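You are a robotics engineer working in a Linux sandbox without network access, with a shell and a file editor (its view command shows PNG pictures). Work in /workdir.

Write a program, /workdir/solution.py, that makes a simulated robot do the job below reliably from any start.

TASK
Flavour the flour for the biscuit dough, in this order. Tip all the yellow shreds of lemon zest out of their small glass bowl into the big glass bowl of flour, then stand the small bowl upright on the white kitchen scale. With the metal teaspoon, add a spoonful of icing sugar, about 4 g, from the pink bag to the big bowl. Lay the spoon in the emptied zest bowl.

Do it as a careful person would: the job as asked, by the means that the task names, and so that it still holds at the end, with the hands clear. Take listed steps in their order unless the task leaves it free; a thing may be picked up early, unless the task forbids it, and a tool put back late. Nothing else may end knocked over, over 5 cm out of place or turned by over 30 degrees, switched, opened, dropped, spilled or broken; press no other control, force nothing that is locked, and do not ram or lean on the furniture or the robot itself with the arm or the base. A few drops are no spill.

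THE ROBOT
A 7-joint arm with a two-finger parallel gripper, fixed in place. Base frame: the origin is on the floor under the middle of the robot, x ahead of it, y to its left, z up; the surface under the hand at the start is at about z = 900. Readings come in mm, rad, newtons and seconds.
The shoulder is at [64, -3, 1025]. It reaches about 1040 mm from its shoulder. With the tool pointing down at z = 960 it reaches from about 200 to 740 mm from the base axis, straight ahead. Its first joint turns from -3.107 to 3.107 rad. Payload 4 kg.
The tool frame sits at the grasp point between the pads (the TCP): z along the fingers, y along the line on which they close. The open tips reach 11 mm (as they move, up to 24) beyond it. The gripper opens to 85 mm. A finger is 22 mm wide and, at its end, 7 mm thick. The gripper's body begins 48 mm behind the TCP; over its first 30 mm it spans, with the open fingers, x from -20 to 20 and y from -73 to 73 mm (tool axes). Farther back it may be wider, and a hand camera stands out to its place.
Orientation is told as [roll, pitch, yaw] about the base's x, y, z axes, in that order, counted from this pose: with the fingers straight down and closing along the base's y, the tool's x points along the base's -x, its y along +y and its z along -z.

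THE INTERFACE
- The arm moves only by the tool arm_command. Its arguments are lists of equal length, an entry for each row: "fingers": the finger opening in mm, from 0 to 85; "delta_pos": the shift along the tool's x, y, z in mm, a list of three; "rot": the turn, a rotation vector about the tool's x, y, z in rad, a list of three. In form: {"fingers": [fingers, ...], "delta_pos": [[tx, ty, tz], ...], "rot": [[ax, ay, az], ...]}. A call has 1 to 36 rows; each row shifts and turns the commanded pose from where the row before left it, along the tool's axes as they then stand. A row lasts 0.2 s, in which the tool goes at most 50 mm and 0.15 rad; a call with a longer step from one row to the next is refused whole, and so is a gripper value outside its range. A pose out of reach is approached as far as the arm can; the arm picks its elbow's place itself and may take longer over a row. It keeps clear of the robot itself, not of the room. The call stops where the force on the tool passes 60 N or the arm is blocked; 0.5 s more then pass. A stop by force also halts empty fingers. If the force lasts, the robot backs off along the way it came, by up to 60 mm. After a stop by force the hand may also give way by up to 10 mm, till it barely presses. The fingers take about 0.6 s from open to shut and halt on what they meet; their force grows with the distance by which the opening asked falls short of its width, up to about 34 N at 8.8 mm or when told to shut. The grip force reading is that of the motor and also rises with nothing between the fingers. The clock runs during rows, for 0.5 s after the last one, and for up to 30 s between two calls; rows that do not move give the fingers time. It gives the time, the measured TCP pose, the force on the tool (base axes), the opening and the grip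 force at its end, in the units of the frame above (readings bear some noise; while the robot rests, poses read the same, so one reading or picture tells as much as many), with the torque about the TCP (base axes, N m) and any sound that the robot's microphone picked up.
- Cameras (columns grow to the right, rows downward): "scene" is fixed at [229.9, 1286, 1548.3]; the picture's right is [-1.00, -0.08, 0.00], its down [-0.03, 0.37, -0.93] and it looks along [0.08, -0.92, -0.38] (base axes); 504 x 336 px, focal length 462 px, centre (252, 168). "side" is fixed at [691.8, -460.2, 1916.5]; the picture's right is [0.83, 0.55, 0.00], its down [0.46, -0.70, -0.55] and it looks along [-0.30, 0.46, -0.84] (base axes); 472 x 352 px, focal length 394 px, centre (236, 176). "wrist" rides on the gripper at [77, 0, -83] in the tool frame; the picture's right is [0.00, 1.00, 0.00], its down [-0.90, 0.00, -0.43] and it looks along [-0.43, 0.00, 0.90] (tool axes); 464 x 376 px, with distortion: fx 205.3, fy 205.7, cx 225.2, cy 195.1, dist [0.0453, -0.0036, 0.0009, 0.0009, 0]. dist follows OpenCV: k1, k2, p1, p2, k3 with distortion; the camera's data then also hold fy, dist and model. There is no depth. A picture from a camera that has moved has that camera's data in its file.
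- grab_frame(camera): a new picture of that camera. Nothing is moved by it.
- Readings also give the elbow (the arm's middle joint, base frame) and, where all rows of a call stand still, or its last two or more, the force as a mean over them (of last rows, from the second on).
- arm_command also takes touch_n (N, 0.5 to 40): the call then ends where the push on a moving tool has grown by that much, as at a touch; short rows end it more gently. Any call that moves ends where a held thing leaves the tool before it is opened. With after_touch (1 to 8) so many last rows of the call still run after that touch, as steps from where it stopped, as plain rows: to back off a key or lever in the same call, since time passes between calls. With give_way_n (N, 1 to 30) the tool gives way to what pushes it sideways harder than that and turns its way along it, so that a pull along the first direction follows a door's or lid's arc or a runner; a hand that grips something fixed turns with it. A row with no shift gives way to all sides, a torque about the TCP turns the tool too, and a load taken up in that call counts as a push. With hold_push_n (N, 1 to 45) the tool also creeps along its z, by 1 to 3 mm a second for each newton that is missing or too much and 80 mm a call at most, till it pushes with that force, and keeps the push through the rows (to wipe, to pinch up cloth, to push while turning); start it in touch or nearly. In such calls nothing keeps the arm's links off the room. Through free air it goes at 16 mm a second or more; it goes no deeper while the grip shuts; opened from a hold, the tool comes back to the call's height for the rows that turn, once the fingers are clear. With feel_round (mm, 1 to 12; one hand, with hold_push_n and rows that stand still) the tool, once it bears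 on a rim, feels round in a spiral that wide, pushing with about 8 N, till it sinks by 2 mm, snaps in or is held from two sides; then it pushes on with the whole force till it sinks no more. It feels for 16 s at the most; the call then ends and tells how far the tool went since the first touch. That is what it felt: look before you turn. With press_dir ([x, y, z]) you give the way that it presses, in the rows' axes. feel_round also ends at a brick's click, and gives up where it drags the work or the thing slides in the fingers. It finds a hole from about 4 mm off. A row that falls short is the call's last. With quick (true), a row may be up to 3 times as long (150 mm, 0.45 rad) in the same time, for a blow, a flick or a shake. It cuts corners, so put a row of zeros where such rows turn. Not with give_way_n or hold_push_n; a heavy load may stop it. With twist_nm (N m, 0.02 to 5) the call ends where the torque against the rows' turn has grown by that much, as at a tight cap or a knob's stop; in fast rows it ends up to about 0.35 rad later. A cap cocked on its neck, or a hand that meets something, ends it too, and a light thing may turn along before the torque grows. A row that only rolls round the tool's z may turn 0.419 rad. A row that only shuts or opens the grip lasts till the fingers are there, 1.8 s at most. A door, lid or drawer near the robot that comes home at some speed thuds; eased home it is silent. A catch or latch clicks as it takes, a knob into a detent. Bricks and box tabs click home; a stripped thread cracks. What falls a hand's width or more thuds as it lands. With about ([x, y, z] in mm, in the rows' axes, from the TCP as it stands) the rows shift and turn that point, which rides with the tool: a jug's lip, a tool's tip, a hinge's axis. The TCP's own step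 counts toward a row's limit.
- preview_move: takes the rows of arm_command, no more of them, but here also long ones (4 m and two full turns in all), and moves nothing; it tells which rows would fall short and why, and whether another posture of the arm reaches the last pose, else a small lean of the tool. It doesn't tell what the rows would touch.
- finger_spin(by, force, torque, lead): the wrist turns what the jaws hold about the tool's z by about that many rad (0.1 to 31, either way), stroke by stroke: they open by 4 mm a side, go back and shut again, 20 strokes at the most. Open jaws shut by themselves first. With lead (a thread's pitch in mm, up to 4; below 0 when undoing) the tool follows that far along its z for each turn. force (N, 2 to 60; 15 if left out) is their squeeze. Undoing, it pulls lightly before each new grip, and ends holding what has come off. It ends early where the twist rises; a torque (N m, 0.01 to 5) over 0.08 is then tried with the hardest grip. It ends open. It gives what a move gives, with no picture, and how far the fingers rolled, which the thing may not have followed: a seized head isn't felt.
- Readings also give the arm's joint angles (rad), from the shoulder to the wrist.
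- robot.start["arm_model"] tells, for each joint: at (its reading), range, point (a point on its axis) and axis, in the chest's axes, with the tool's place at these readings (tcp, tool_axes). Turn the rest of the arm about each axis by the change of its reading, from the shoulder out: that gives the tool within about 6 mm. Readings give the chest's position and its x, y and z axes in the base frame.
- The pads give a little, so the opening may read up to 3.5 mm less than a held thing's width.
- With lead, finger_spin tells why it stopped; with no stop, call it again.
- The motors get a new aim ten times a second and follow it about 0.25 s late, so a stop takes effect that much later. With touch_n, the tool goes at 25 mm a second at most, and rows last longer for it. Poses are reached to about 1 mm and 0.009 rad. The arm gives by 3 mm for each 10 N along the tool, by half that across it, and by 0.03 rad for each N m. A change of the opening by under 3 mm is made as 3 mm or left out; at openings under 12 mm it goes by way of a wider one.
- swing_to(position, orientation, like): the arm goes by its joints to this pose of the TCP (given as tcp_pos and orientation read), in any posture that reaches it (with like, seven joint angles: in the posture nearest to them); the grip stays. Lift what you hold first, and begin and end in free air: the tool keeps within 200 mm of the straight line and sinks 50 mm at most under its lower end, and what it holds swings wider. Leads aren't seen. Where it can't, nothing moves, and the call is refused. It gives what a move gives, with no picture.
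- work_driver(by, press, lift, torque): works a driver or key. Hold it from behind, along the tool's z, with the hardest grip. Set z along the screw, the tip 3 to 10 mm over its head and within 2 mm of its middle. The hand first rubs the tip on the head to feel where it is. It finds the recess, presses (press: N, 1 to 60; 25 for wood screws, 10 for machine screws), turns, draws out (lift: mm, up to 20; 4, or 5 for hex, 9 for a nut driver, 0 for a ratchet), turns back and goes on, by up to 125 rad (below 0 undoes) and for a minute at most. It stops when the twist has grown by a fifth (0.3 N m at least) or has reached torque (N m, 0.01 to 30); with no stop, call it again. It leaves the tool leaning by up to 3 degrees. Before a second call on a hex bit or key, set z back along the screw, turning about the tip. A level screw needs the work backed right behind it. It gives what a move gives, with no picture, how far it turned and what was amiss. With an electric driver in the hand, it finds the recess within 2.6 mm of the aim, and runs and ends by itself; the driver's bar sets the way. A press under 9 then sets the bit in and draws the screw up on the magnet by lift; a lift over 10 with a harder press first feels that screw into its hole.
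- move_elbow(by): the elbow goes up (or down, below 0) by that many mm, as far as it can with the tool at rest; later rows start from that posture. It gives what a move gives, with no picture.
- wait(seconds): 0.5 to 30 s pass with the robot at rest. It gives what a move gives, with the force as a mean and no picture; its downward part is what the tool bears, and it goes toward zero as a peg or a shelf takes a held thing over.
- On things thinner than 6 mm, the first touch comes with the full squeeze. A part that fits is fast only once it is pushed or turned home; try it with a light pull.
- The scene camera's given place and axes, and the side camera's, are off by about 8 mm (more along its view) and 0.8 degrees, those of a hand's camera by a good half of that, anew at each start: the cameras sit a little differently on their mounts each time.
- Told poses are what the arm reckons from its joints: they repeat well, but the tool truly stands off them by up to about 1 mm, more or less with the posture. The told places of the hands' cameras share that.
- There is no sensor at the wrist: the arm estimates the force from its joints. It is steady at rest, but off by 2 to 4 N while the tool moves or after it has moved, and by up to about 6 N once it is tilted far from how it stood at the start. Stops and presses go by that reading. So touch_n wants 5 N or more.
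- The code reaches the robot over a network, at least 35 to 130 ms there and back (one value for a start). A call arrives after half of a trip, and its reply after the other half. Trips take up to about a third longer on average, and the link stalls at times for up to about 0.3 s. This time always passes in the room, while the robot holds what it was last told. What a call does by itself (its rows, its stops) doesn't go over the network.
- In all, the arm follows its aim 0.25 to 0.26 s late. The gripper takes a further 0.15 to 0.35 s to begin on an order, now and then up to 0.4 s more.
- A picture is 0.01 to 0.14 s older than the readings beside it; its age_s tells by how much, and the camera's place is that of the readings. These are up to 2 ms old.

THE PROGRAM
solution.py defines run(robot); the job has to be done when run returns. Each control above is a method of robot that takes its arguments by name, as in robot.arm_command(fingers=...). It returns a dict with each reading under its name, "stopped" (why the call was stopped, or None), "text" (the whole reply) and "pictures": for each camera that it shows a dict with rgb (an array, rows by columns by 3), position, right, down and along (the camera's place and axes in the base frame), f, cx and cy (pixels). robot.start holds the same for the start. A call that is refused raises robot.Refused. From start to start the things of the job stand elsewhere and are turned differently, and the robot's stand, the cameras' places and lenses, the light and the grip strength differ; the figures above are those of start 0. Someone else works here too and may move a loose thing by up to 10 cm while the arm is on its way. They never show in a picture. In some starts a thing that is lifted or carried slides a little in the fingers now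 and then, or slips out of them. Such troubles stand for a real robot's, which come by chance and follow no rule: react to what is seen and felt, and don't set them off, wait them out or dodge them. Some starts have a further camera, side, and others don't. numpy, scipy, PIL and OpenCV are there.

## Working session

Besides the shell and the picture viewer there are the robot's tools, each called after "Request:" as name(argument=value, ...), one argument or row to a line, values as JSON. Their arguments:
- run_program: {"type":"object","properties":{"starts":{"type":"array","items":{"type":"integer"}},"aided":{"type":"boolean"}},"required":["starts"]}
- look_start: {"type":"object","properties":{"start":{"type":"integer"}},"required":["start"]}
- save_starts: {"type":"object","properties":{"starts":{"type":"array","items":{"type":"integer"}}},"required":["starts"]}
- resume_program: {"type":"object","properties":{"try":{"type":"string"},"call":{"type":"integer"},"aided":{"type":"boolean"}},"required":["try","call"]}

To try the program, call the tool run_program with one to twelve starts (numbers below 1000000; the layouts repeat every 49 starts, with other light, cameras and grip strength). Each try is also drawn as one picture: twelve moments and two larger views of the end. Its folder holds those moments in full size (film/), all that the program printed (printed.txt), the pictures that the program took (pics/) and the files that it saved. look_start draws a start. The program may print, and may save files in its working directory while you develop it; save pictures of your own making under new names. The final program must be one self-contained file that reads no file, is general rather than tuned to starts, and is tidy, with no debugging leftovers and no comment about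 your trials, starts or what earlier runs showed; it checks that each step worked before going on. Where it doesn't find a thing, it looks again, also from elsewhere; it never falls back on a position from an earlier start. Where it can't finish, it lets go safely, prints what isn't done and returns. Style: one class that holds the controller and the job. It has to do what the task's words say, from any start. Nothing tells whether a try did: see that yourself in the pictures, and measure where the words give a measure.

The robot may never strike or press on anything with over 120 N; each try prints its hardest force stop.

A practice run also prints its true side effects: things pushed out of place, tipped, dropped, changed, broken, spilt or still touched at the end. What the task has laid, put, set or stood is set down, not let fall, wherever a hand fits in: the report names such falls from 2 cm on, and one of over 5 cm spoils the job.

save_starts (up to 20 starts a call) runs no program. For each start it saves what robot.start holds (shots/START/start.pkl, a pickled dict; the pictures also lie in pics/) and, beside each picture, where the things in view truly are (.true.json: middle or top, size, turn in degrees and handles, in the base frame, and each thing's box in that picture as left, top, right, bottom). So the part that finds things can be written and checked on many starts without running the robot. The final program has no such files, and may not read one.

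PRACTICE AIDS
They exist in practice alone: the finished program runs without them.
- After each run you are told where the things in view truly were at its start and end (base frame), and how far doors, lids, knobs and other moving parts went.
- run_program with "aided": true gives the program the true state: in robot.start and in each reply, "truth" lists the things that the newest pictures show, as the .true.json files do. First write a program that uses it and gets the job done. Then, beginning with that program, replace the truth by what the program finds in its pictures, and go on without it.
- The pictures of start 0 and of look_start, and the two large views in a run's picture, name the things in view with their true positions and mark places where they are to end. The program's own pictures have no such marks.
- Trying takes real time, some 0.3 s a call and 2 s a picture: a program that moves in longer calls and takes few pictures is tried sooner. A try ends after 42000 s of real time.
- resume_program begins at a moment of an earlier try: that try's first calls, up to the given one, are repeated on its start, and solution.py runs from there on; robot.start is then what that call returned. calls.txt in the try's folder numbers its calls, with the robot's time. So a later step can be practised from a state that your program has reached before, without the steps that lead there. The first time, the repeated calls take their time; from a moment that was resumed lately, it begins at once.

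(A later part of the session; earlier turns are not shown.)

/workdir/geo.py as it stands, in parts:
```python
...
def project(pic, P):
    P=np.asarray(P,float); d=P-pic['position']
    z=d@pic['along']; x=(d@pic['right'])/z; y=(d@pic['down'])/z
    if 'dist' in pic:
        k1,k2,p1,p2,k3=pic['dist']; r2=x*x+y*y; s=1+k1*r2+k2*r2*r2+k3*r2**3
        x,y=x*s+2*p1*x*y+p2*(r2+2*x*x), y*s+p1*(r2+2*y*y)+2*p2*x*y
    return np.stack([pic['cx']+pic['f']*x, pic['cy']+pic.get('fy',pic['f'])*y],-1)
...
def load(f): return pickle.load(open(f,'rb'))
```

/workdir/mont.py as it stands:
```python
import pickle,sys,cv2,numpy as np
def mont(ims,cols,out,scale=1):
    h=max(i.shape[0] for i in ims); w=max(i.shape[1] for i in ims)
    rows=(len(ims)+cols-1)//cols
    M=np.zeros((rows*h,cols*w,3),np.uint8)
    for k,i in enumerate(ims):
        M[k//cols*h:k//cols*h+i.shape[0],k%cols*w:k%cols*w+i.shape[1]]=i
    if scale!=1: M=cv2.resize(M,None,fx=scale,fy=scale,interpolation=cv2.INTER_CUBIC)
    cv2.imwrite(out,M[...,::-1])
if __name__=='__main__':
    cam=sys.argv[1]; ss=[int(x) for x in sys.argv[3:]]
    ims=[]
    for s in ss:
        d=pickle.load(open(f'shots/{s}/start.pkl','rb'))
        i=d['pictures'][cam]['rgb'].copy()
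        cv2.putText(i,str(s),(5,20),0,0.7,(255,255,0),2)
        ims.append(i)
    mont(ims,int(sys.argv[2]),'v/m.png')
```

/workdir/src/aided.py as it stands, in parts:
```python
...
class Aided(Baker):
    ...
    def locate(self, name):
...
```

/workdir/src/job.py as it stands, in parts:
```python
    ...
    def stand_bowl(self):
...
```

```bash
cd /workdir && cat src/job.py
```

```text
    # ---- Holding ----

    def check_grip(self):
        if self.reading["width"] < 1.2:
            raise RuntimeError(f"the {self.held} left the fingers")

    def withdraw(self, height):
        self.move(shift(z=height) @ self.pose, step=12)

    def let_go(self, opening):
        self.fingers(opening)
        self.held = None

    # ---- The zest ----

    @staticmethod
    def bowl_pose(x, y, foot, heading):
        return stand(x, y, foot + BOWL_HEIGHT, heading) @ BOWL_GRIP

    def held_bowl(self):
        """The place and the heading of the bowl in the hand."""
        rim = self.pose @ np.linalg.inv(BOWL_GRIP)
        return *rim[:2, 3], (heading_of(rim @ turn("z", 90)) - 120) % 360 + 30

    def pour_pose(self, heading, tilt, rise=0.0):
        """The lip stays over the middle of the big bowl, higher while the small bowl hangs below it."""
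        lip = COUNTER + BIG_HEIGHT + 57 + 0.8 * max(0, 60 - tilt) + rise
        return stand(*self.big[:2, 3], lip, heading, tilt) @ shift(-BOWL_RADIUS) @ BOWL_GRIP

    def pour_way(self, x, y, heading, pouring):
        over = self.pour_pose(pouring, 0) @ np.linalg.inv(BOWL_GRIP)
        halfway = self.bowl_pose(*(over[:2, 3] + (x, y)) / 2, CARRY, (heading + pouring) / 2)
        return [self.bowl_pose(x, y, CARRY, heading), halfway,
                *(self.pour_pose(pouring, tilt) for tilt in (0, 20, 40, 60, 80, 100, 120, 136))]

    def take_bowl(self):
        """Takes the zest bowl by its rim, from a side that lets the arm pour."""
        self.locate("bowl")
        x, y, foot = self.bowl[:3, 3]
        if foot == COUNTER:
            self.spare_place = x, y
        ways = []
        for heading, pouring in product(range(45, 346, 15), range(45, 136, 15)):
            grasp = self.bowl_pose(x, y, foot, heading)
            poses = [shift(z=60) @ grasp, grasp, *self.pour_way(x, y, heading, pouring)]
            ways.append((abs(heading - 100) / 300, poses, heading))
        self.fingers(42)
        heading = self.begin(ways, but="bowl")
        self.confirm("bowl", 15)
        grasp = self.bowl_pose(*self.bowl[:3, 3], heading)
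        self.move(shift(z=35) @ grasp)
        if self.move(grasp, step=5, touch_n=8):
            raise RuntimeError("a finger met the zest bowl")
        self.confirm("bowl", 9)
        if not 3 < self.fingers(0) < 12:
            self.fingers(42)
            raise RuntimeError("the fingers missed the zest bowl's rim")
        self.held = "bowl"
        self.move(shift(z=15) @ grasp, step=5)
        self.move(self.bowl_pose(*self.bowl[:2, 3], CARRY, heading), step=20)
        self.check_grip()

    def tip_zest(self):
        self.locate("big")
        self.locate("scale")
        self.take_bowl()
        for _ in range(3):
            ways = [(0, self.pour_way(*self.held_bowl(), pouring), pouring) for pouring in range(45, 136, 15)]
            poses, pouring, _ = self.plan(ways, swing=False)
            self.move(*poses[:3], step=25, angle=5)
            self.check_grip()
            if self.recheck("big") < 15:
                break
        else:
            raise RuntimeError("the big bowl does not stay in one place")
        self.move(*poses[3:], angle=4)
        shake = [self.pour_pose(pouring, 136, rise) for rise in (35, 35, -10, -10) * 3 + (0,)]
        self.move(*shake, step=60, quick=True)
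        self.move(*poses[-2:1:-1])
        self.check_grip()

    def bowl_way(self, x, y, foot):
        """From the hand's place to a stop short of the goal, with a view of it, then over and onto it."""
        *here, start = self.held_bowl()
        ways = []
        for change in range(-150, 151, 15):
            heading = start + change
            short = (stand(x, y, 0, heading) @ shift(-60))[:2, 3]
            ways.append((abs(change) / 200, [self.bowl_pose(*(short + here) / 2, CARRY, start + change / 2),
                                             self.bowl_pose(*short, CARRY, heading),
                                             self.bowl_pose(x, y, CARRY, heading),
                                             self.bowl_pose(x, y, foot, heading)], None))
        return self.plan(ways, swing=False)[0]

    def set_bowl_down(self, over, rest):
        self.move(over, shift(z=32) @ rest, step=20)
        if not self.move(shift(z=-25) @ rest, step=2, touch_n=5):
            raise RuntimeError("the zest bowl met nothing to stand on")
        self.let_go(34)
        self.bowl = shift(*(rest @ np.linalg.inv(BOWL_GRIP) @ shift(z=-BOWL_HEIGHT))[:3, 3].round())
        self.withdraw(60)

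    def stand_bowl(self):
        if not self.held:
            self.locate("scale")
            self.take_bowl()
        for _ in range(3):
            poses = self.bowl_way(*self.scale[:3, 3])
            self.move(*poses[:2], step=25)
            self.check_grip()
            if self.recheck("scale") < 12:
                break
        else:
            raise RuntimeError("the scale does not stay in one place")
        self.set_bowl_down(*poses[2:])
        view = self.locate("bowl")
        if self.zest_left(view):
            self.done.clear()
            raise RuntimeError("some zest is still in its bowl")
        if apart(self.bowl, self.scale)[0] > 35:
            raise RuntimeError("the zest bowl stands off the middle of the scale")

    # ---- The spoon ----

    @staticmethod
    def spoon_hold(lean):
        """The tool in the frame of the lying spoon, with the fingertips just on the counter."""
        heel = shift(-84, 0, max(0, -22 * np.sin(np.radians(lean))) - SPOON_EDGE)
        return heel @ turn("y", -lean) @ DOWN @ np.linalg.inv(FINGER_HEEL)

    def take_spoon(self):
        """Takes the spoon by its handle, with the tool leaning as the scoop needs it if the arm can."""
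        self.locate("spoon")
        ways = []
        for lean in (SPOON_LEAN, 0, -15):
            grasp = self.spoon @ self.spoon_hold(lean)
            ways.append(((SPOON_LEAN - lean) / 4, [shift(z=45) @ grasp, grasp], lean))
        self.fingers(24)
        hold = self.spoon_hold(self.begin(ways))
        self.confirm("spoon", 15)
        grasp = self.spoon @ hold
        self.move(shift(z=14) @ grasp, step=15)
        self.move(shift(z=-5) @ grasp, step=1.5, touch_n=5)
        if abs(self.pose[2, 3] - grasp[2, 3]) > 3.5:
            raise RuntimeError("the fingers did not get down beside the spoon")
        self.move(shift(z=0.5) @ self.pose)
        self.confirm("spoon", 5)
        if self.fingers(0) < 5:
            self.fingers(24)
            raise RuntimeError("the fingers missed the spoon's handle")
        self.held, self.spoon_grip = "spoon", hold
        self.move(shift(z=35) @ self.pose, step=8)
        self.check_grip()
        self.gauge_spoon()

    def holds_for_scooping(self):
        distance, angle = apart(self.spoon_grip, self.spoon_hold(SPOON_LEAN))
        return self.held == "spoon" and distance < 14 and angle < 11

    def set_spoon_down(self):
        """Lays the spoon where the zest bowl stood, turned so that it is easy to take again."""
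        ways = []
        for heading in (-105, -90, -75, 75, 90, 105):
            spoon = stand(*self.spare_place, COUNTER + SPOON_EDGE, heading) @ shift(47)
            rest = spoon @ self.spoon_grip
            ways.append((0, [shift(z=45) @ rest, rest, spoon @ self.spoon_hold(SPOON_LEAN)], spoon))
        self.spoon = self.begin(ways)
        self.move(shift(z=15) @ self.spoon @ self.spoon_grip, step=15)
        self.move(shift(z=-6) @ self.spoon @ self.spoon_grip, step=1.5, touch_n=5)
        self.let_go(24)
        self.withdraw(40)

    def spoon_pose(self, place, heading, ahead, height, pitch, roll=0.0):
        """The tool's pose that puts the spoon's hollow ahead of place and height over its foot."""
        return stand(*place[:3, 3], heading) @ stand(ahead, 0, height, 0, pitch, roll) @ self.spoon_grip

    # ---- The sugar ----

    def scoop_way(self, heading, level):
        """In steeply, forward through the sugar, then out as flat as the bag's rear edge allows."""
        keys = [(0, 185, 68), (-3, 115, 70), (0, self.dip + 3, 70)]
        for height in np.linspace(self.dip, 155, 9):
            pitch = np.interp(height, (60, 80, 100, 110, 140, 155), (61, 53, 43, 36, 10, 2))
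            keys.append((np.interp(height, (80, 155), (22, 10)), height, max(pitch, level)))
        return [self.spoon_pose(self.bag, heading, *key) for key in keys]

    def carry_way(self, place, heading, level, tipping):
        middle = shift(*(place[:3, 3] + self.big[:3, 3]) / 2)
        return [self.spoon_pose(place, heading, 8, 175, level),
                self.spoon_pose(middle, (heading + tipping) / 2, 0, 175, level),
                *(self.spoon_pose(self.big, tipping, 0, height, pitch)
                  for height, pitch in ((165, level), (135, 30), (122, 50), (122, 76)))]

    def empty_spoon(self, *poses):
        """Tips the spoon through the poses and jogs it."""
        self.move(*poses, step=10, angle=4)
        self.move(*[shift(z=20) @ self.pose, self.pose] * 2)

    def scoop(self):
        """Scoops deeper or shallower till the spoon bears the amount wanted; gives its heading and pitch."""
        ways = []
        for side, skew, level in product((0, 180), (0, -10, 10, -20, 20), (5, 15, 25)):
            heading = heading_of(self.bag) + side + skew
            scoop = self.scoop_way(heading, level)
            ways += [(abs(skew) / 15 + level / 30 + abs(change) / 200,
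                      [shift(z=45) @ scoop[-1], *scoop, *self.carry_way(self.bag, heading, level, heading + change)],
                      (side + skew, level)) for change in (-60, 0, 60)]
        offset, level = self.begin(ways, but="bag")
        self.confirm("bag", 20)
        for _ in range(10):
            self.gauge_spoon()
            if not self.holds_for_scooping():
                raise RuntimeError("the spoon has slid too far in the fingers")
            heading = heading_of(self.bag) + offset
            poses = self.scoop_way(heading, level)
            self.move(poses[-1], step=20)
            empty = self.snap()
            self.move(poses[0], step=20)
            self.move(poses[1], step=15, angle=4)
            self.move(*poses[2:], step=5, angle=2.5)
            self.check_grip()
            grams = self.weigh(empty, self.snap())
            if SUGAR_WANTED[0] <= grams <= SUGAR_WANTED[1]:
                return heading, level
            self.dip = np.clip(self.dip + np.clip(2 * (grams - np.mean(SUGAR_WANTED)), -7, 7), 58, 105)
            self.empty_spoon(*poses[-2:-6:-1], poses[1])
            self.move(poses[0], shift(z=45) @ poses[-1], step=20)
            self.confirm("bag", 20)
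        raise RuntimeError("no fitting spoonful came out of the bag")

    def add_sugar(self):
        self.locate("big")
        self.locate("bag")
        self.take_spoon()
        if not self.holds_for_scooping():
            self.set_spoon_down()
            self.take_spoon()
        heading, level = self.scoop()
        place = self.bag
        for _ in range(3):
            ways = [(abs(change) / 200, self.carry_way(place, heading, level, heading + change), heading + change)
                    for change in range(-105, 106, 15)]
            poses, heading, _ = self.plan(ways, swing=False, but="bag")
            self.move(*poses[:3], step=14, angle=3)
            self.check_grip()
            place = self.big
            if self.recheck("big") < 25:
                break
        self.empty_spoon(*poses[3:])
        self.done.add("add the sugar")
        self.move(*poses[-2:1:-1])
        self.snap()

    def lay_spoon(self):
        if not self.held:
            self.locate("bowl")
            self.take_spoon()
        ways = []
        for heading, roll in product(range(0, 360, 15), (0, -12, 12, -24, 24)):
            rest = self.spoon_pose(self.bowl, heading, *SPOON_REST, roll)
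            ways.append((abs(roll) / 20, [shift(z=85) @ rest, rest], (heading, roll)))
        heading, roll = self.begin(ways, but="bowl")
        self.confirm("bowl", 15)
        self.gauge_spoon()
        rest = self.spoon_pose(self.bowl, heading, *SPOON_REST, roll)
        self.move(shift(z=20) @ rest, step=15)
        self.move(rest, step=2, touch_n=5)
        self.let_go(30)
        self.withdraw(65)
        if not self.spoon_in_bowl(self.locate("bowl")):
            raise RuntimeError("the spoon is not to be seen in the zest bowl")

    # ---- The job ----

    def free_hand(self):
        """Sets down whatever is still held, where the zest bowl stood, and draws the hand up."""
        if self.held and self.reading["width"] < 1.2:
            setattr(self, self.held, shift(*self.pose[:2, 3], COUNTER))
            self.held = None
        if self.held == "bowl":
            x, y, heading = self.held_bowl()
            self.move(self.bowl_pose(x, y, CARRY, heading), step=20, angle=4)
            poses = self.bowl_way(*self.spare_place, COUNTER)
            self.move(*poses[:2], step=25)
            self.set_bowl_down(*poses[2:])
        elif self.held == "spoon":
            self.set_spoon_down()
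        elif self.pose[2, 3] < COUNTER + 120:
            self.withdraw(55)
        self.rise(COUNTER + 220)

    def work(self):
        steps = {"tip the zest into the flour": self.tip_zest, "stand its bowl on the scale": self.stand_bowl,
                 "add the sugar": self.add_sugar, "lay the spoon in the bowl": self.lay_spoon}
        for _ in range(12):
            try:
                self.free_hand()
                if not self.views:
                    self.survey()
                for name, step in steps.items():
                    if name not in self.done:
                        step()
                        self.done.add(name)
                break
            except (RuntimeError, self.robot.Refused) as trouble:
                print("Setback:", trouble)
        try:
            self.free_hand()
        except (RuntimeError, self.robot.Refused) as trouble:
            print("The hand could not be freed:", trouble)
        left = [name for name in steps if name not in self.done]
        print("Not done: " + "; ".join(left) if left else "Done.")


def run(robot):
    Baker(robot).work()
```

```bash
cd /workdir && cat src/aided.py cal.py show2.py; ls runs; ls runs/020_start26
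```

```text
# ================= development only =================
import pickle, inspect, time
NAMES = dict(big='glass mixing bowl', bowl='zest bowl', scale='kitchen scale pan', spoon='teaspoon', bag='bag of icing sugar')
class Spy:
    def __init__(s, robot):
        s.r = robot; s.start = robot.start; s.Refused = robot.Refused; s.truth = {}; s.n = 0; s.log = open('log.txt', 'w'); s.tag = ''; s.note(robot.start)
    def note(s, r):
        for t in r.get('truth') or []: s.truth[t['name']] = t
    def who(s):
        return '/'.join(f.function for f in inspect.stack()[2:8][::-1] if f.function not in ('run', '<module>', 'work', '_run_code', '_run_module_code', 'run_path', 'call'))
    def __getattr__(s, k):
        def call(**kw):
            s.n += 1
            try: r = getattr(s.r, k)(**kw)
            except s.Refused as e:
                print(s.n, k, 'REFUSED', e, np.round(kw.get('like', 0), 2), s.who()); raise
            s.note(r)
            if k != 'grab_frame':
                s.last = r
                print(file=s.log, *(s.n, k[:5], 't%.0f' % r['t'], np.round(r['tcp_pos']), 'F', r['contact_force'], 'w', r['width'], 'q', np.round(r['joint angles'], 2), ('like ' + str(np.round(kw['like'], 2))) if 'like' in kw and np.abs(np.array(kw['like']) - r['joint angles']).max() > 0.2 else '', (r['stopped'] or '')[:60], r.get('sound', ''), s.who()), flush=True)
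            else:
                name = '%03d_%s' % (s.n, s.who().replace('/snap', '').replace('/', '.') + ('=' + s.tag if s.tag else ''))
                pickle.dump(dict(pic=r['pictures'][kw['camera']], truth=r.get('truth'), reading={k: v for k, v in s.last.items() if k not in ('truth', 'pictures')}), open(name + '.pkl', 'wb'))
            return r
        return call
def true_pose(t, name):
    if name == 'scale': return stand(*t['top'], t['yaw'])
    if name == 'spoon': return stand(*t['centre'][:2], COUNTER + SPOON_EDGE, t['yaw']) @ shift(47)
    return stand(*t['centre'][:2], t['foot_top_z'][0] if name == 'bowl' else COUNTER, t['yaw'])
class Aided(Baker):
    def snap(self):
        self.views.append(0)
        return self.robot.grab_frame(camera='wrist')
    def true(self, name): return true_pose(self.robot.truth[NAMES[name]], name)
    def survey(self):
        self.look_from(430, 380, 1310, [60]); self.look_from(560, 60, 1330, [0]); self.look_from(430, -260, 1330, [-60])
        for n in NAMES: setattr(self, n, self.true(n))
    def locate(self, name):
        self.robot.tag = name
        if self.opening != 85: self.fingers(85)
        for _ in range(2):
            old = getattr(self, name)
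            x, y, z = old[:3, 3]
            k = min(1, 680 / np.hypot(x, y))
            self.look_from(x * k, y * k, dict(bowl=1190, scale=1190, spoon=1170, bag=1250, big=1300)[name])
            setattr(self, name, self.true(name))
            if apart(old, self.true(name))[0] < 50: break
        self.robot.tag = ''
        if name == 'spoon' and self.robot.truth['teaspoon']['tilt']: print('spoon tilt', self.robot.truth['teaspoon']['tilt'])
    def recheck(self, name):
        self.robot.tag = name; self.snap(); self.robot.tag = ''
        old = getattr(self, name); setattr(self, name, self.true(name))
        d = np.linalg.norm((old - getattr(self, name))[:2, 3])
        if d > 3: print('MOVED', name, d, self.robot.truth[NAMES[name]])
        return d
    def confirm(self, name, tol):
        if self.recheck(name) > tol: raise RuntimeError(name + ' has moved')
    def gauge_spoon(self):
        self.snap()
        t = self.robot.truth['teaspoon']; c = np.array(t['centre']); h = np.array(t['handles'][0])
        S = self.measured() @ np.linalg.inv(self.spoon_grip) @ shift(-47, 0, -3.5)
        d = np.linalg.inv(S) @ [*c, 1]
        tilt = np.degrees(np.arccos(S[2, 2]))
        if np.linalg.norm(d[:3]) > 4:
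            S = S @ shift(*d[:3]) @ turn('y', t['tilt'] - tilt if tilt > 12 else 0) @ shift(47, 0, 3.5)
            self.spoon_grip = np.linalg.inv(S) @ self.measured()
            print('SLID', d[:3].round(1), t['tilt'] - tilt, 'w', self.reading['width'])
    def weigh(self, a, b): return 4.0
    def zest_left(self, v): return False
    def spoon_in_bowl(self, v): return True
def run(robot):
    Aided(Spy(robot)).work()
import numpy as np, cv2, time
from scipy.optimize import least_squares
from scipy.spatial.transform import Rotation as Rot
from geo import *
TOP=900.
class View:
    def __init__(s,pic,fix=np.zeros(6)):
        s.rgb=pic['rgb']; s.p0=np.array(pic['position'],float)
        s.A0=Rot.from_matrix(np.array([pic['right'],pic['down'],pic['along']]).T).as_matrix()
        s.K=np.array([[pic['f'],0,pic['cx']],[0,pic.get('fy',pic['f']),pic['cy']],[0,0,1]])
        s.dist=np.array(pic.get('dist',np.zeros(5)),float); s.correct(fix)
    def correct(s,fix):
        s.p=s.p0+s.A0@fix[:3]; s.A=s.A0@Rot.from_rotvec(fix[3:]).as_matrix()
    def pixels(s,P):
        d=(np.asarray(P,float)-s.p)@s.A; z=np.maximum(d[...,2],1e-3)
        x,y=np.clip(d[...,0]/z,-2,2),np.clip(d[...,1]/z,-2,2)
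        k1,k2,p1,p2,k3=s.dist; r2=x*x+y*y; k=1+r2*(k1+r2*(k2+r2*k3))
        return np.stack([s.K[0,2]+s.K[0,0]*(x*k+2*p1*x*y+p2*(r2+2*x*x)),s.K[1,2]+s.K[1,1]*(y*k+p1*(r2+2*y*y)+2*p2*x*y)],-1)
    def rays(s,uv):
        n=cv2.undistortPoints(np.array(uv,float).reshape(-1,1,2),s.K,s.dist).reshape(-1,2)
        return np.c_[n,np.ones(len(n))]
    def on_level(s,uv,z):
        d=s.rays(uv)@s.A.T
        return s.p+d*((z-s.p[2])/d[:,2])[:,None]
    def sample(s,P,img=None):
        m=s.pixels(P).astype(np.float32)
        return cv2.remap(s.rgb if img is None else img,m[...,0],m[...,1],cv2.INTER_LINEAR)
RES=1.5
X,Y=np.meshgrid(np.arange(150,950,RES),np.arange(-600,750,RES),indexing='ij')
G=np.stack([X,Y,np.full_like(X,TOP)],-1)
def veins(v):
    o=v.sample(G,v.rgb.astype(np.float32))
    g=np.log(o.mean(-1)+5)
    h=cv2.GaussianBlur(g,(0,0),1.0)-cv2.GaussianBlur(g,(0,0),4)
    far=np.linalg.norm(G-v.p,axis=-1)
    bad=(np.abs(h)>0.035)|(o.min(-1)<50)|(o.max(-1)>250)|(far>2.0*(v.p[2]-TOP))
    ok=cv2.dilate(bad.astype(np.uint8),np.ones((9,9),np.uint8))==0
    return (h*ok).astype(np.float32),ok
def pairs(views,half=16,reach=10):
    maps=[veins(v) for v in views]; out=[]
    cover=[cv2.blur(ok.astype(np.float32),(2*half+1,)*2)>0.75 for h,ok in maps]
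    m=half+reach
    for i in range(len(views)):
        for j in range(i):
            both=(cover[i]&cover[j])[m:-m:half,m:-m:half]
            for a,b in np.argwhere(both)*half+m:
                c=cv2.matchTemplate(maps[j][0][a-m:a+m+1,b-m:b+m+1],maps[i][0][a-half:a+half+1,b-half:b+half+1],cv2.TM_CCOEFF_NORMED)
                u,w=np.unravel_index(c.argmax(),c.shape)
                if c[u,w]<0.5 or min(u,w)==0 or max(u,w)==2*reach: continue
                n=c[u-1:u+2,w-1:w+2]
                gr=np.array([n[2,1]-n[0,1],n[1,2]-n[1,0]])/2
                xy=(n[2,2]+n[0,0]-n[0,2]-n[2,0])/4
                H=-np.array([[n[2,1]+n[0,1]-2*n[1,1],xy],[xy,n[1,2]+n[1,0]-2*n[1,1]]])
                if np.linalg.eigvalsh(H)[0]<0.01: continue
                d=(np.array([u,w])-reach+np.linalg.solve(H,gr))*RES
                out.append((i,j,views[i].rays(views[i].pixels(G[a,b]))[0],views[j].rays(views[j].pixels(G[a,b]+[*d,0]))[0]))
    return out
def solve(views,M,x0):
    I,J,ri,rj=(np.array(x) for x in zip(*M))
    P0=np.array([v.p0 for v in views]); A0=np.array([v.A0 for v in views])
    def hit(x,k,r):
        p=(P0+A0@x[:3])[k]; d=np.einsum('nij,nj->ni',(A0@Rot.from_rotvec(x[3:]).as_matrix())[k],r)
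        return p[:,:2]+d[:,:2]*((TOP-p[:,2])/d[:,2])[:,None]
    def res(x): return np.r_[(hit(x,I,ri)-hit(x,J,rj)).ravel(),x[:3]/4,x[3:]/0.008]
    x=x0
    for f in (4,1): x=least_squares(res,x,loss='cauchy',f_scale=f,x_scale=[1,1,1,.003,.003,.003]).x
    e=np.linalg.norm(res(x)[:-6].reshape(-1,2),axis=1)
    return x,e
def calibrate(views,verbose=True):
    x=np.zeros(6)
    for it in range(2):
        M=pairs(views); x,e=solve(views,M,x)
        for v in views: v.correct(x)
        if verbose: print(len(M),x[:3].round(2),np.degrees(x[3:]).round(2),np.median(e).round(2),(e<1.5).mean().round(2))
    return x
if __name__=='__main__':
    for d,s,ns in (('runs/005_start10/',10,['over','zest0','zest1','spoon0','spoon1','scale0']),('runs/005_start10/',10,['over','zest0','spoon0']),('runs/004_start0/',0,['bag0','bag1','bag2','bag3'])):
        t=time.time()
        V=[View(load(d+n+'.pkl')['pic']) for n in ns]+[View(load(f'shots/{s}/start.pkl')['pictures']['wrist'])]
        x=calibrate(V); print(time.time()-t); np.save(f'fix{s}_{len(ns)}.npy',x)
import pickle,sys,cv2,glob,os
from mont import mont
cols=int(sys.argv[1]); sc=float(sys.argv[2]); ims=[]
for pat in sys.argv[3:]:
    for f in sorted(glob.glob('runs/'+pat+'.pkl')):
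        i=pickle.load(open(f,'rb'))['pic']['rgb'].copy()
        cv2.putText(i,f.split('/')[1][4:]+' '+os.path.basename(f)[:-4][:40],(5,15),0,0.45,(255,255,0),1); ims.append(i)
mont(ims,cols,'v/m.png',sc)
004_start0
005_start10
006_start0
007_start0
008_start0
009_start0
010_start0
011_start0
012_start0
013_start0
014_start0
015_start0
016_start0
017_start0
018_start1
018_start2
018_start3
018_start4
019_start11
019_start5
019_start6
019_start7
019_start8
019_start9
020_start13
020_start15
020_start19
020_start25
020_start26
020_start28
021_start34
021_start35
021_start37
021_start38
021_start39
021_start40
021_start46
021_start47
022_start34
002_survey.look_from.pkl
004_survey.look_from.pkl
006_survey.look_from.pkl
008_tip_zest.locate.look_from=big.pkl
011_tip_zest.locate.look_from=scale.pkl
015_tip_zest.take_bowl.locate.look_from=bowl.pkl
021_tip_zest.take_bowl.confirm.recheck=bowl.pkl
024_tip_zest.take_bowl.confirm.recheck=bowl.pkl
029_tip_zest.recheck=big.pkl
035_stand_bowl.recheck=scale.pkl
044_stand_bowl.locate.look_from=bowl.pkl
047_add_sugar.locate.look_from=big.pkl
049_add_sugar.locate.look_from=bag.pkl
053_add_sugar.take_spoon.locate.look_from=spoon.pkl
058_add_sugar.take_spoon.confirm.recheck=spoon.pkl
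062_add_sugar.take_spoon.confirm.recheck=spoon.pkl
065_add_sugar.take_spoon.gauge_spoon.pkl
069_add_sugar.locate.look_from=big.pkl
071_add_sugar.locate.look_from=bag.pkl
075_add_sugar.take_spoon.locate.look_from=spoon.pkl
080_add_sugar.take_spoon.confirm.recheck=spoon.pkl
084_add_sugar.take_spoon.confirm.recheck=spoon.pkl
087_add_sugar.take_spoon.gauge_spoon.pkl
092_add_sugar.scoop.confirm.recheck=bag.pkl
093_add_sugar.scoop.gauge_spoon.pkl
095_add_sugar.scoop.pkl
099_add_sugar.scoop.pkl
101_add_sugar.recheck=big.pkl
105_add_sugar.pkl
109_lay_spoon.extra.scoop.confirm.recheck=bag.pkl
110_lay_spoon.extra.scoop.gauge_spoon.pkl
112_lay_spoon.extra.scoop.pkl
116_lay_spoon.extra.scoop.pkl
126_lay_spoon.extra.lcd.look_from=lcd.pkl
129_lay_spoon.extra.scoop.confirm.recheck=bag.pkl
130_lay_spoon.extra.scoop.gauge_spoon.pkl
calls.txt
film
film.png
log.txt
pics
printed.txt
solution.py
```

```bash
cd /workdir && python show2.py 4 1 '020_start26/00*' '020_start26/0[1-4]*' && cat geo.py mont.py && python - <<'E'
import pickle
d=pickle.load(open('runs/020_start26/008_tip_zest.locate.look_from=big.pkl','rb'))
print({k:v for k,v in d['pic'].items() if k!='rgb'}); print(d['reading'].keys())
for t in d['truth']: print(t)
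E
```

```text
import numpy as np, cv2, pickle
def project(pic, P):
    P=np.asarray(P,float); d=P-pic['position']
    z=d@pic['along']; x=(d@pic['right'])/z; y=(d@pic['down'])/z
    if 'dist' in pic:
        k1,k2,p1,p2,k3=pic['dist']; r2=x*x+y*y; s=1+k1*r2+k2*r2*r2+k3*r2**3
        x,y=x*s+2*p1*x*y+p2*(r2+2*x*x), y*s+p1*(r2+2*y*y)+2*p2*x*y
    return np.stack([pic['cx']+pic['f']*x, pic['cy']+pic.get('fy',pic['f'])*y],-1)
def plane(pic,o,u,v,ur,vr,res):
    U,V=np.meshgrid(np.arange(ur[0],ur[1],res),np.arange(vr[1],vr[0],-res))
    P=np.array(o,float)+U[...,None]*np.array(u)+V[...,None]*np.array(v)
    m=project(pic,P).astype(np.float32)
    return cv2.remap(pic['rgb'],m[...,0],m[...,1],cv2.INTER_CUBIC)
def grid(im,ur,vr,res,step=10,col=(255,255,0)):
    im=im.copy()
    for u in range(int(np.ceil(ur[0]/step)*step),int(ur[1]),step):
        x=int((u-ur[0])/res)
        for v in range(int(np.ceil(vr[0]/step)*step),int(vr[1]),step):
            y=int((vr[1]-v)/res); cv2.drawMarker(im,(x,y),col,cv2.MARKER_CROSS,5,1)
        cv2.putText(im,str(u),(x-10,12),0,0.35,(255,0,0),1)
    for v in range(int(np.ceil(vr[0]/step)*step),int(vr[1]),step):
        cv2.putText(im,str(v),(0,int((vr[1]-v)/res)+4),0,0.35,(255,0,0),1)
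    return im
def load(f): return pickle.load(open(f,'rb'))
import pickle,sys,cv2,numpy as np
def mont(ims,cols,out,scale=1):
    h=max(i.shape[0] for i in ims); w=max(i.shape[1] for i in ims)
    rows=(len(ims)+cols-1)//cols
    M=np.zeros((rows*h,cols*w,3),np.uint8)
    for k,i in enumerate(ims):
        M[k//cols*h:k//cols*h+i.shape[0],k%cols*w:k%cols*w+i.shape[1]]=i
    if scale!=1: M=cv2.resize(M,None,fx=scale,fy=scale,interpolation=cv2.INTER_CUBIC)
    cv2.imwrite(out,M[...,::-1])
if __name__=='__main__':
    cam=sys.argv[1]; ss=[int(x) for x in sys.argv[3:]]
    ims=[]
    for s in ss:
        d=pickle.load(open(f'shots/{s}/start.pkl','rb'))
        i=d['pictures'][cam]['rgb'].copy()
        cv2.putText(i,str(s),(5,20),0,0.7,(255,255,0),2)
        ims.append(i)
    mont(ims,int(sys.argv[2]),'v/m.png')
{'position': array([ 480.7, -129.8, 1300.4]), 'right': array([-0.9666, -0.2565,  0.0025]), 'down': array([-0.2565,  0.9666,  0.0012]), 'along': array([-2.7e-03,  5.0e-04, -1.0e+00]), 'f': 205.3, 'cx': 225.2, 'cy': 195.1, 'fy': 205.7, 'dist': array([ 0.0453, -0.0036,  0.0009,  0.0009,  0.    ]), 'model': 'radial', 'age_s': 0.024}
dict_keys(['stopped', 'text', 't', 'tcp_pos', 'orientation', 'contact_force', 'ft_torque', 'width', 'gripper_force', 'joint angles', 'elbow', 'chest position', 'chest axes'])
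{'name': 'zest bowl', 'centre': [322.0, 157.0, 933.0], 'size': [150.0, 150.0, 65.0], 'yaw': -92.0, 'tilt': 0, 'foot_top_z': [900.0, 965.0]}
{'name': 'glass mixing bowl', 'centre': [480.0, -130.0, 959.0], 'size': [261.0, 261.0, 118.0], 'yaw': -90.0, 'tilt': 0, 'foot_top_z': [900.0, 1018.0]}
{'name': 'kitchen scale pan', 'top': [653.0, 106.0, 918.0], 'size': [146.0, 140.0], 'yaw': -87.0}
{'name': 'teaspoon', 'centre': [384.0, 365.0, 907.0], 'size': [140.0, 29.0, 14.0], 'yaw': -101.0, 'tilt': 0, 'foot_top_z': [900.0, 914.0], 'handles': [[388.0, 384.0, 907.0]]}
{'name': 'bag of icing sugar', 'centre': [416.0, -335.0, 969.0], 'size': [91.0, 64.0, 138.0], 'yaw': 118.0, 'tilt': 0, 'foot_top_z': [900.0, 1038.0]}
{'name': 'kitchen scale tare button', 'centre': [552.0, 45.0, 919.0], 'handles': [[552.0, 45.0, 921.0]], 'moves': 'slides', 'axis': [0.0, 0.0, -1.0], 'now': -0.0, 'shut_open': [0.0, 2.0]}
{'name': 'kitchen scale', 'centre': [635.0, 105.0, 909.0], 'size': [170.0, 220.0, 18.0], 'yaw': -87.0, 'tilt': 0, 'foot_top_z': [900.0, 918.0]}
{'name': 'top baking unit drawer', 'centre': [484.0, -238.0, 771.0], 'handles': [[237.0, -238.0, 789.0]], 'moves': 'slides', 'axis': [-1.0, 0.0, 0.0], 'now': 0.0, 'shut_open': [0.0, 475.0]}
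```

View /workdir/v/m.png

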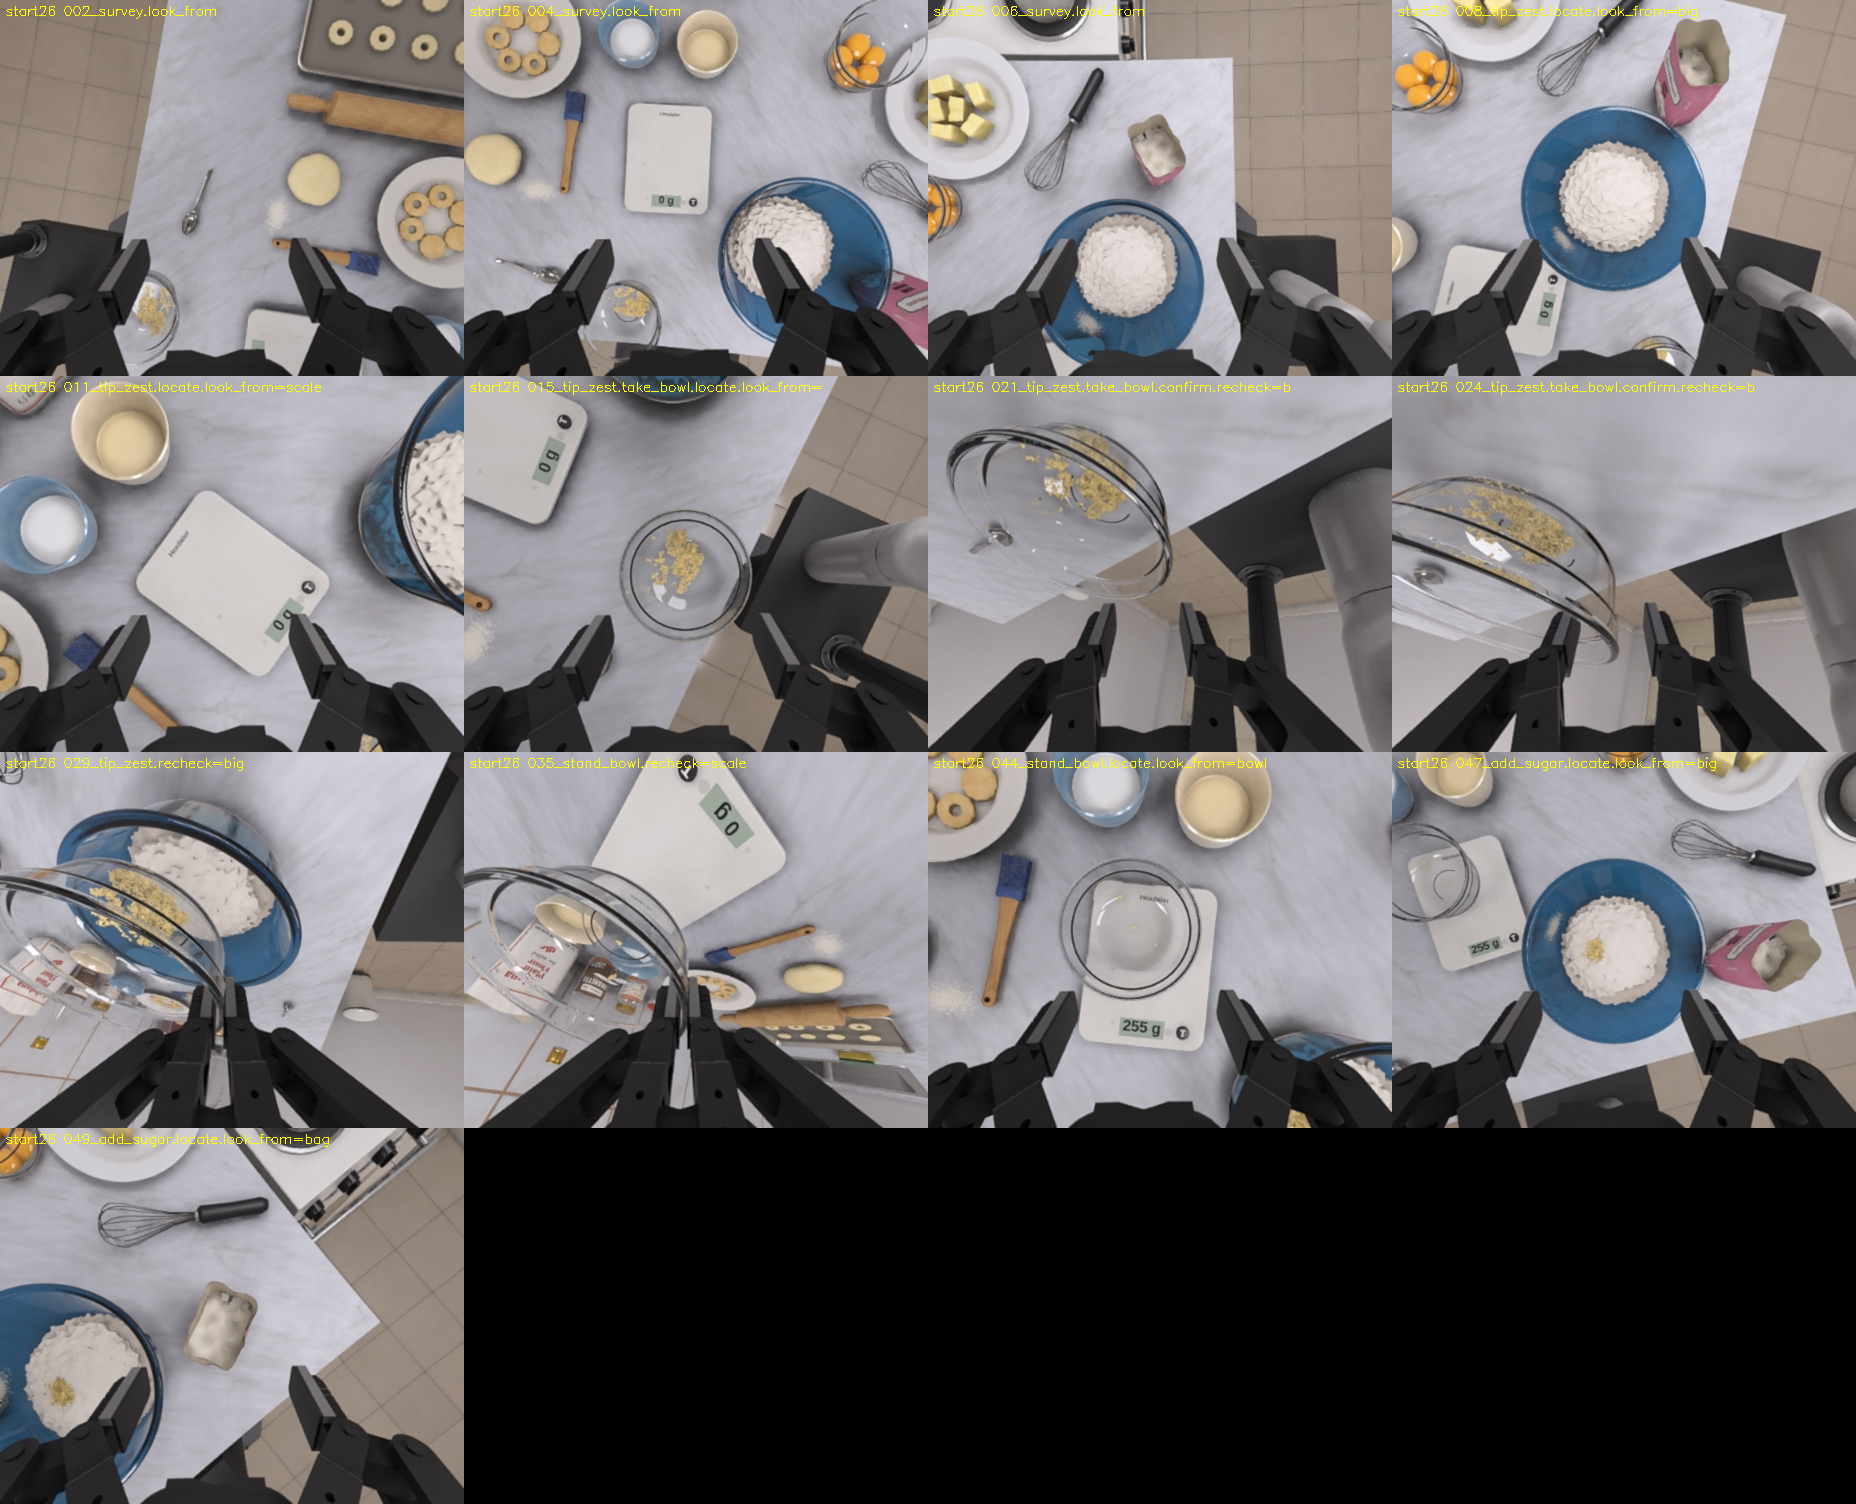

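```bash
cd /workdir && python - <<'E'
import pickle,glob,cv2,numpy as np
from mont import mont
ims=[]
for f in sorted(glob.glob('runs/0[12]*/*stand_bowl.locate*=bowl.pkl')):
    d=pickle.load(open(f,'rb')); p=d['pic']
    t=[t for t in d['truth'] if t['name']=='zest bowl'][0]
    from geo import project
    u,v=project(p,t['centre']).astype(int)
    i=cv2.resize(p['rgb'][max(0,v-75):v+75,u-75:u+75],None,fx=3,fy=3,interpolation=cv2.INTER_CUBIC)
    cv2.putText(i,f.split('/')[1],(5,15),0,0.5,(255,255,0),1); ims.append(i)
print(len(ims)); mont(ims,4,'v/m.png')
E
cat runs/020_start26/printed.txt | tail -20
```

```text
6
locate big {'name': 'glass mixing bowl', 'centre': [480.0, -130.0, 959.0], 'size': [261.0, 261.0, 118.0], 'yaw': -90.0, 'tilt': 0, 'foot_top_z': [900.0, 1018.0]}
locate bag {'name': 'bag of icing sugar', 'centre': [416.0, -335.0, 969.0], 'size': [91.0, 64.0, 138.0], 'yaw': 118.0, 'tilt': 0, 'foot_top_z': [900.0, 1038.0]}
locate spoon {'name': 'teaspoon', 'centre': [397.0, 421.0, 907.0], 'size': [140.0, 29.0, 14.0], 'yaw': -102.0, 'tilt': 13, 'foot_top_z': [897.0, 918.0], 'handles': [[401.0, 440.0, 907.0]]}
EXTRA dip 78.0
124 swing_to REFUSED it found no way there; nothing moved [-0.05  0.29  0.1   1.18 -0.47  1.59  1.36] lay_spoon/extra/lcd/look_from/begin/swing
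EXTRA dip 75.0
SLID [ 2.  -3.  -3.3] 77.11459155902617 w 2.9
Setback: the spoon has slid too far in the fingers
Setback: the arm has no way to do that
Setback: the arm has no way to do that
Setback: the arm has no way to do that
Setback: the arm has no way to do that
Setback: the arm has no way to do that
Setback: the arm has no way to do that
Setback: the arm has no way to do that
Setback: the arm has no way to do that
Setback: the arm has no way to do that
Setback: the arm has no way to do that
The hand could not be freed: the arm has no way to do that
Not done: lay the spoon in the bowl
```

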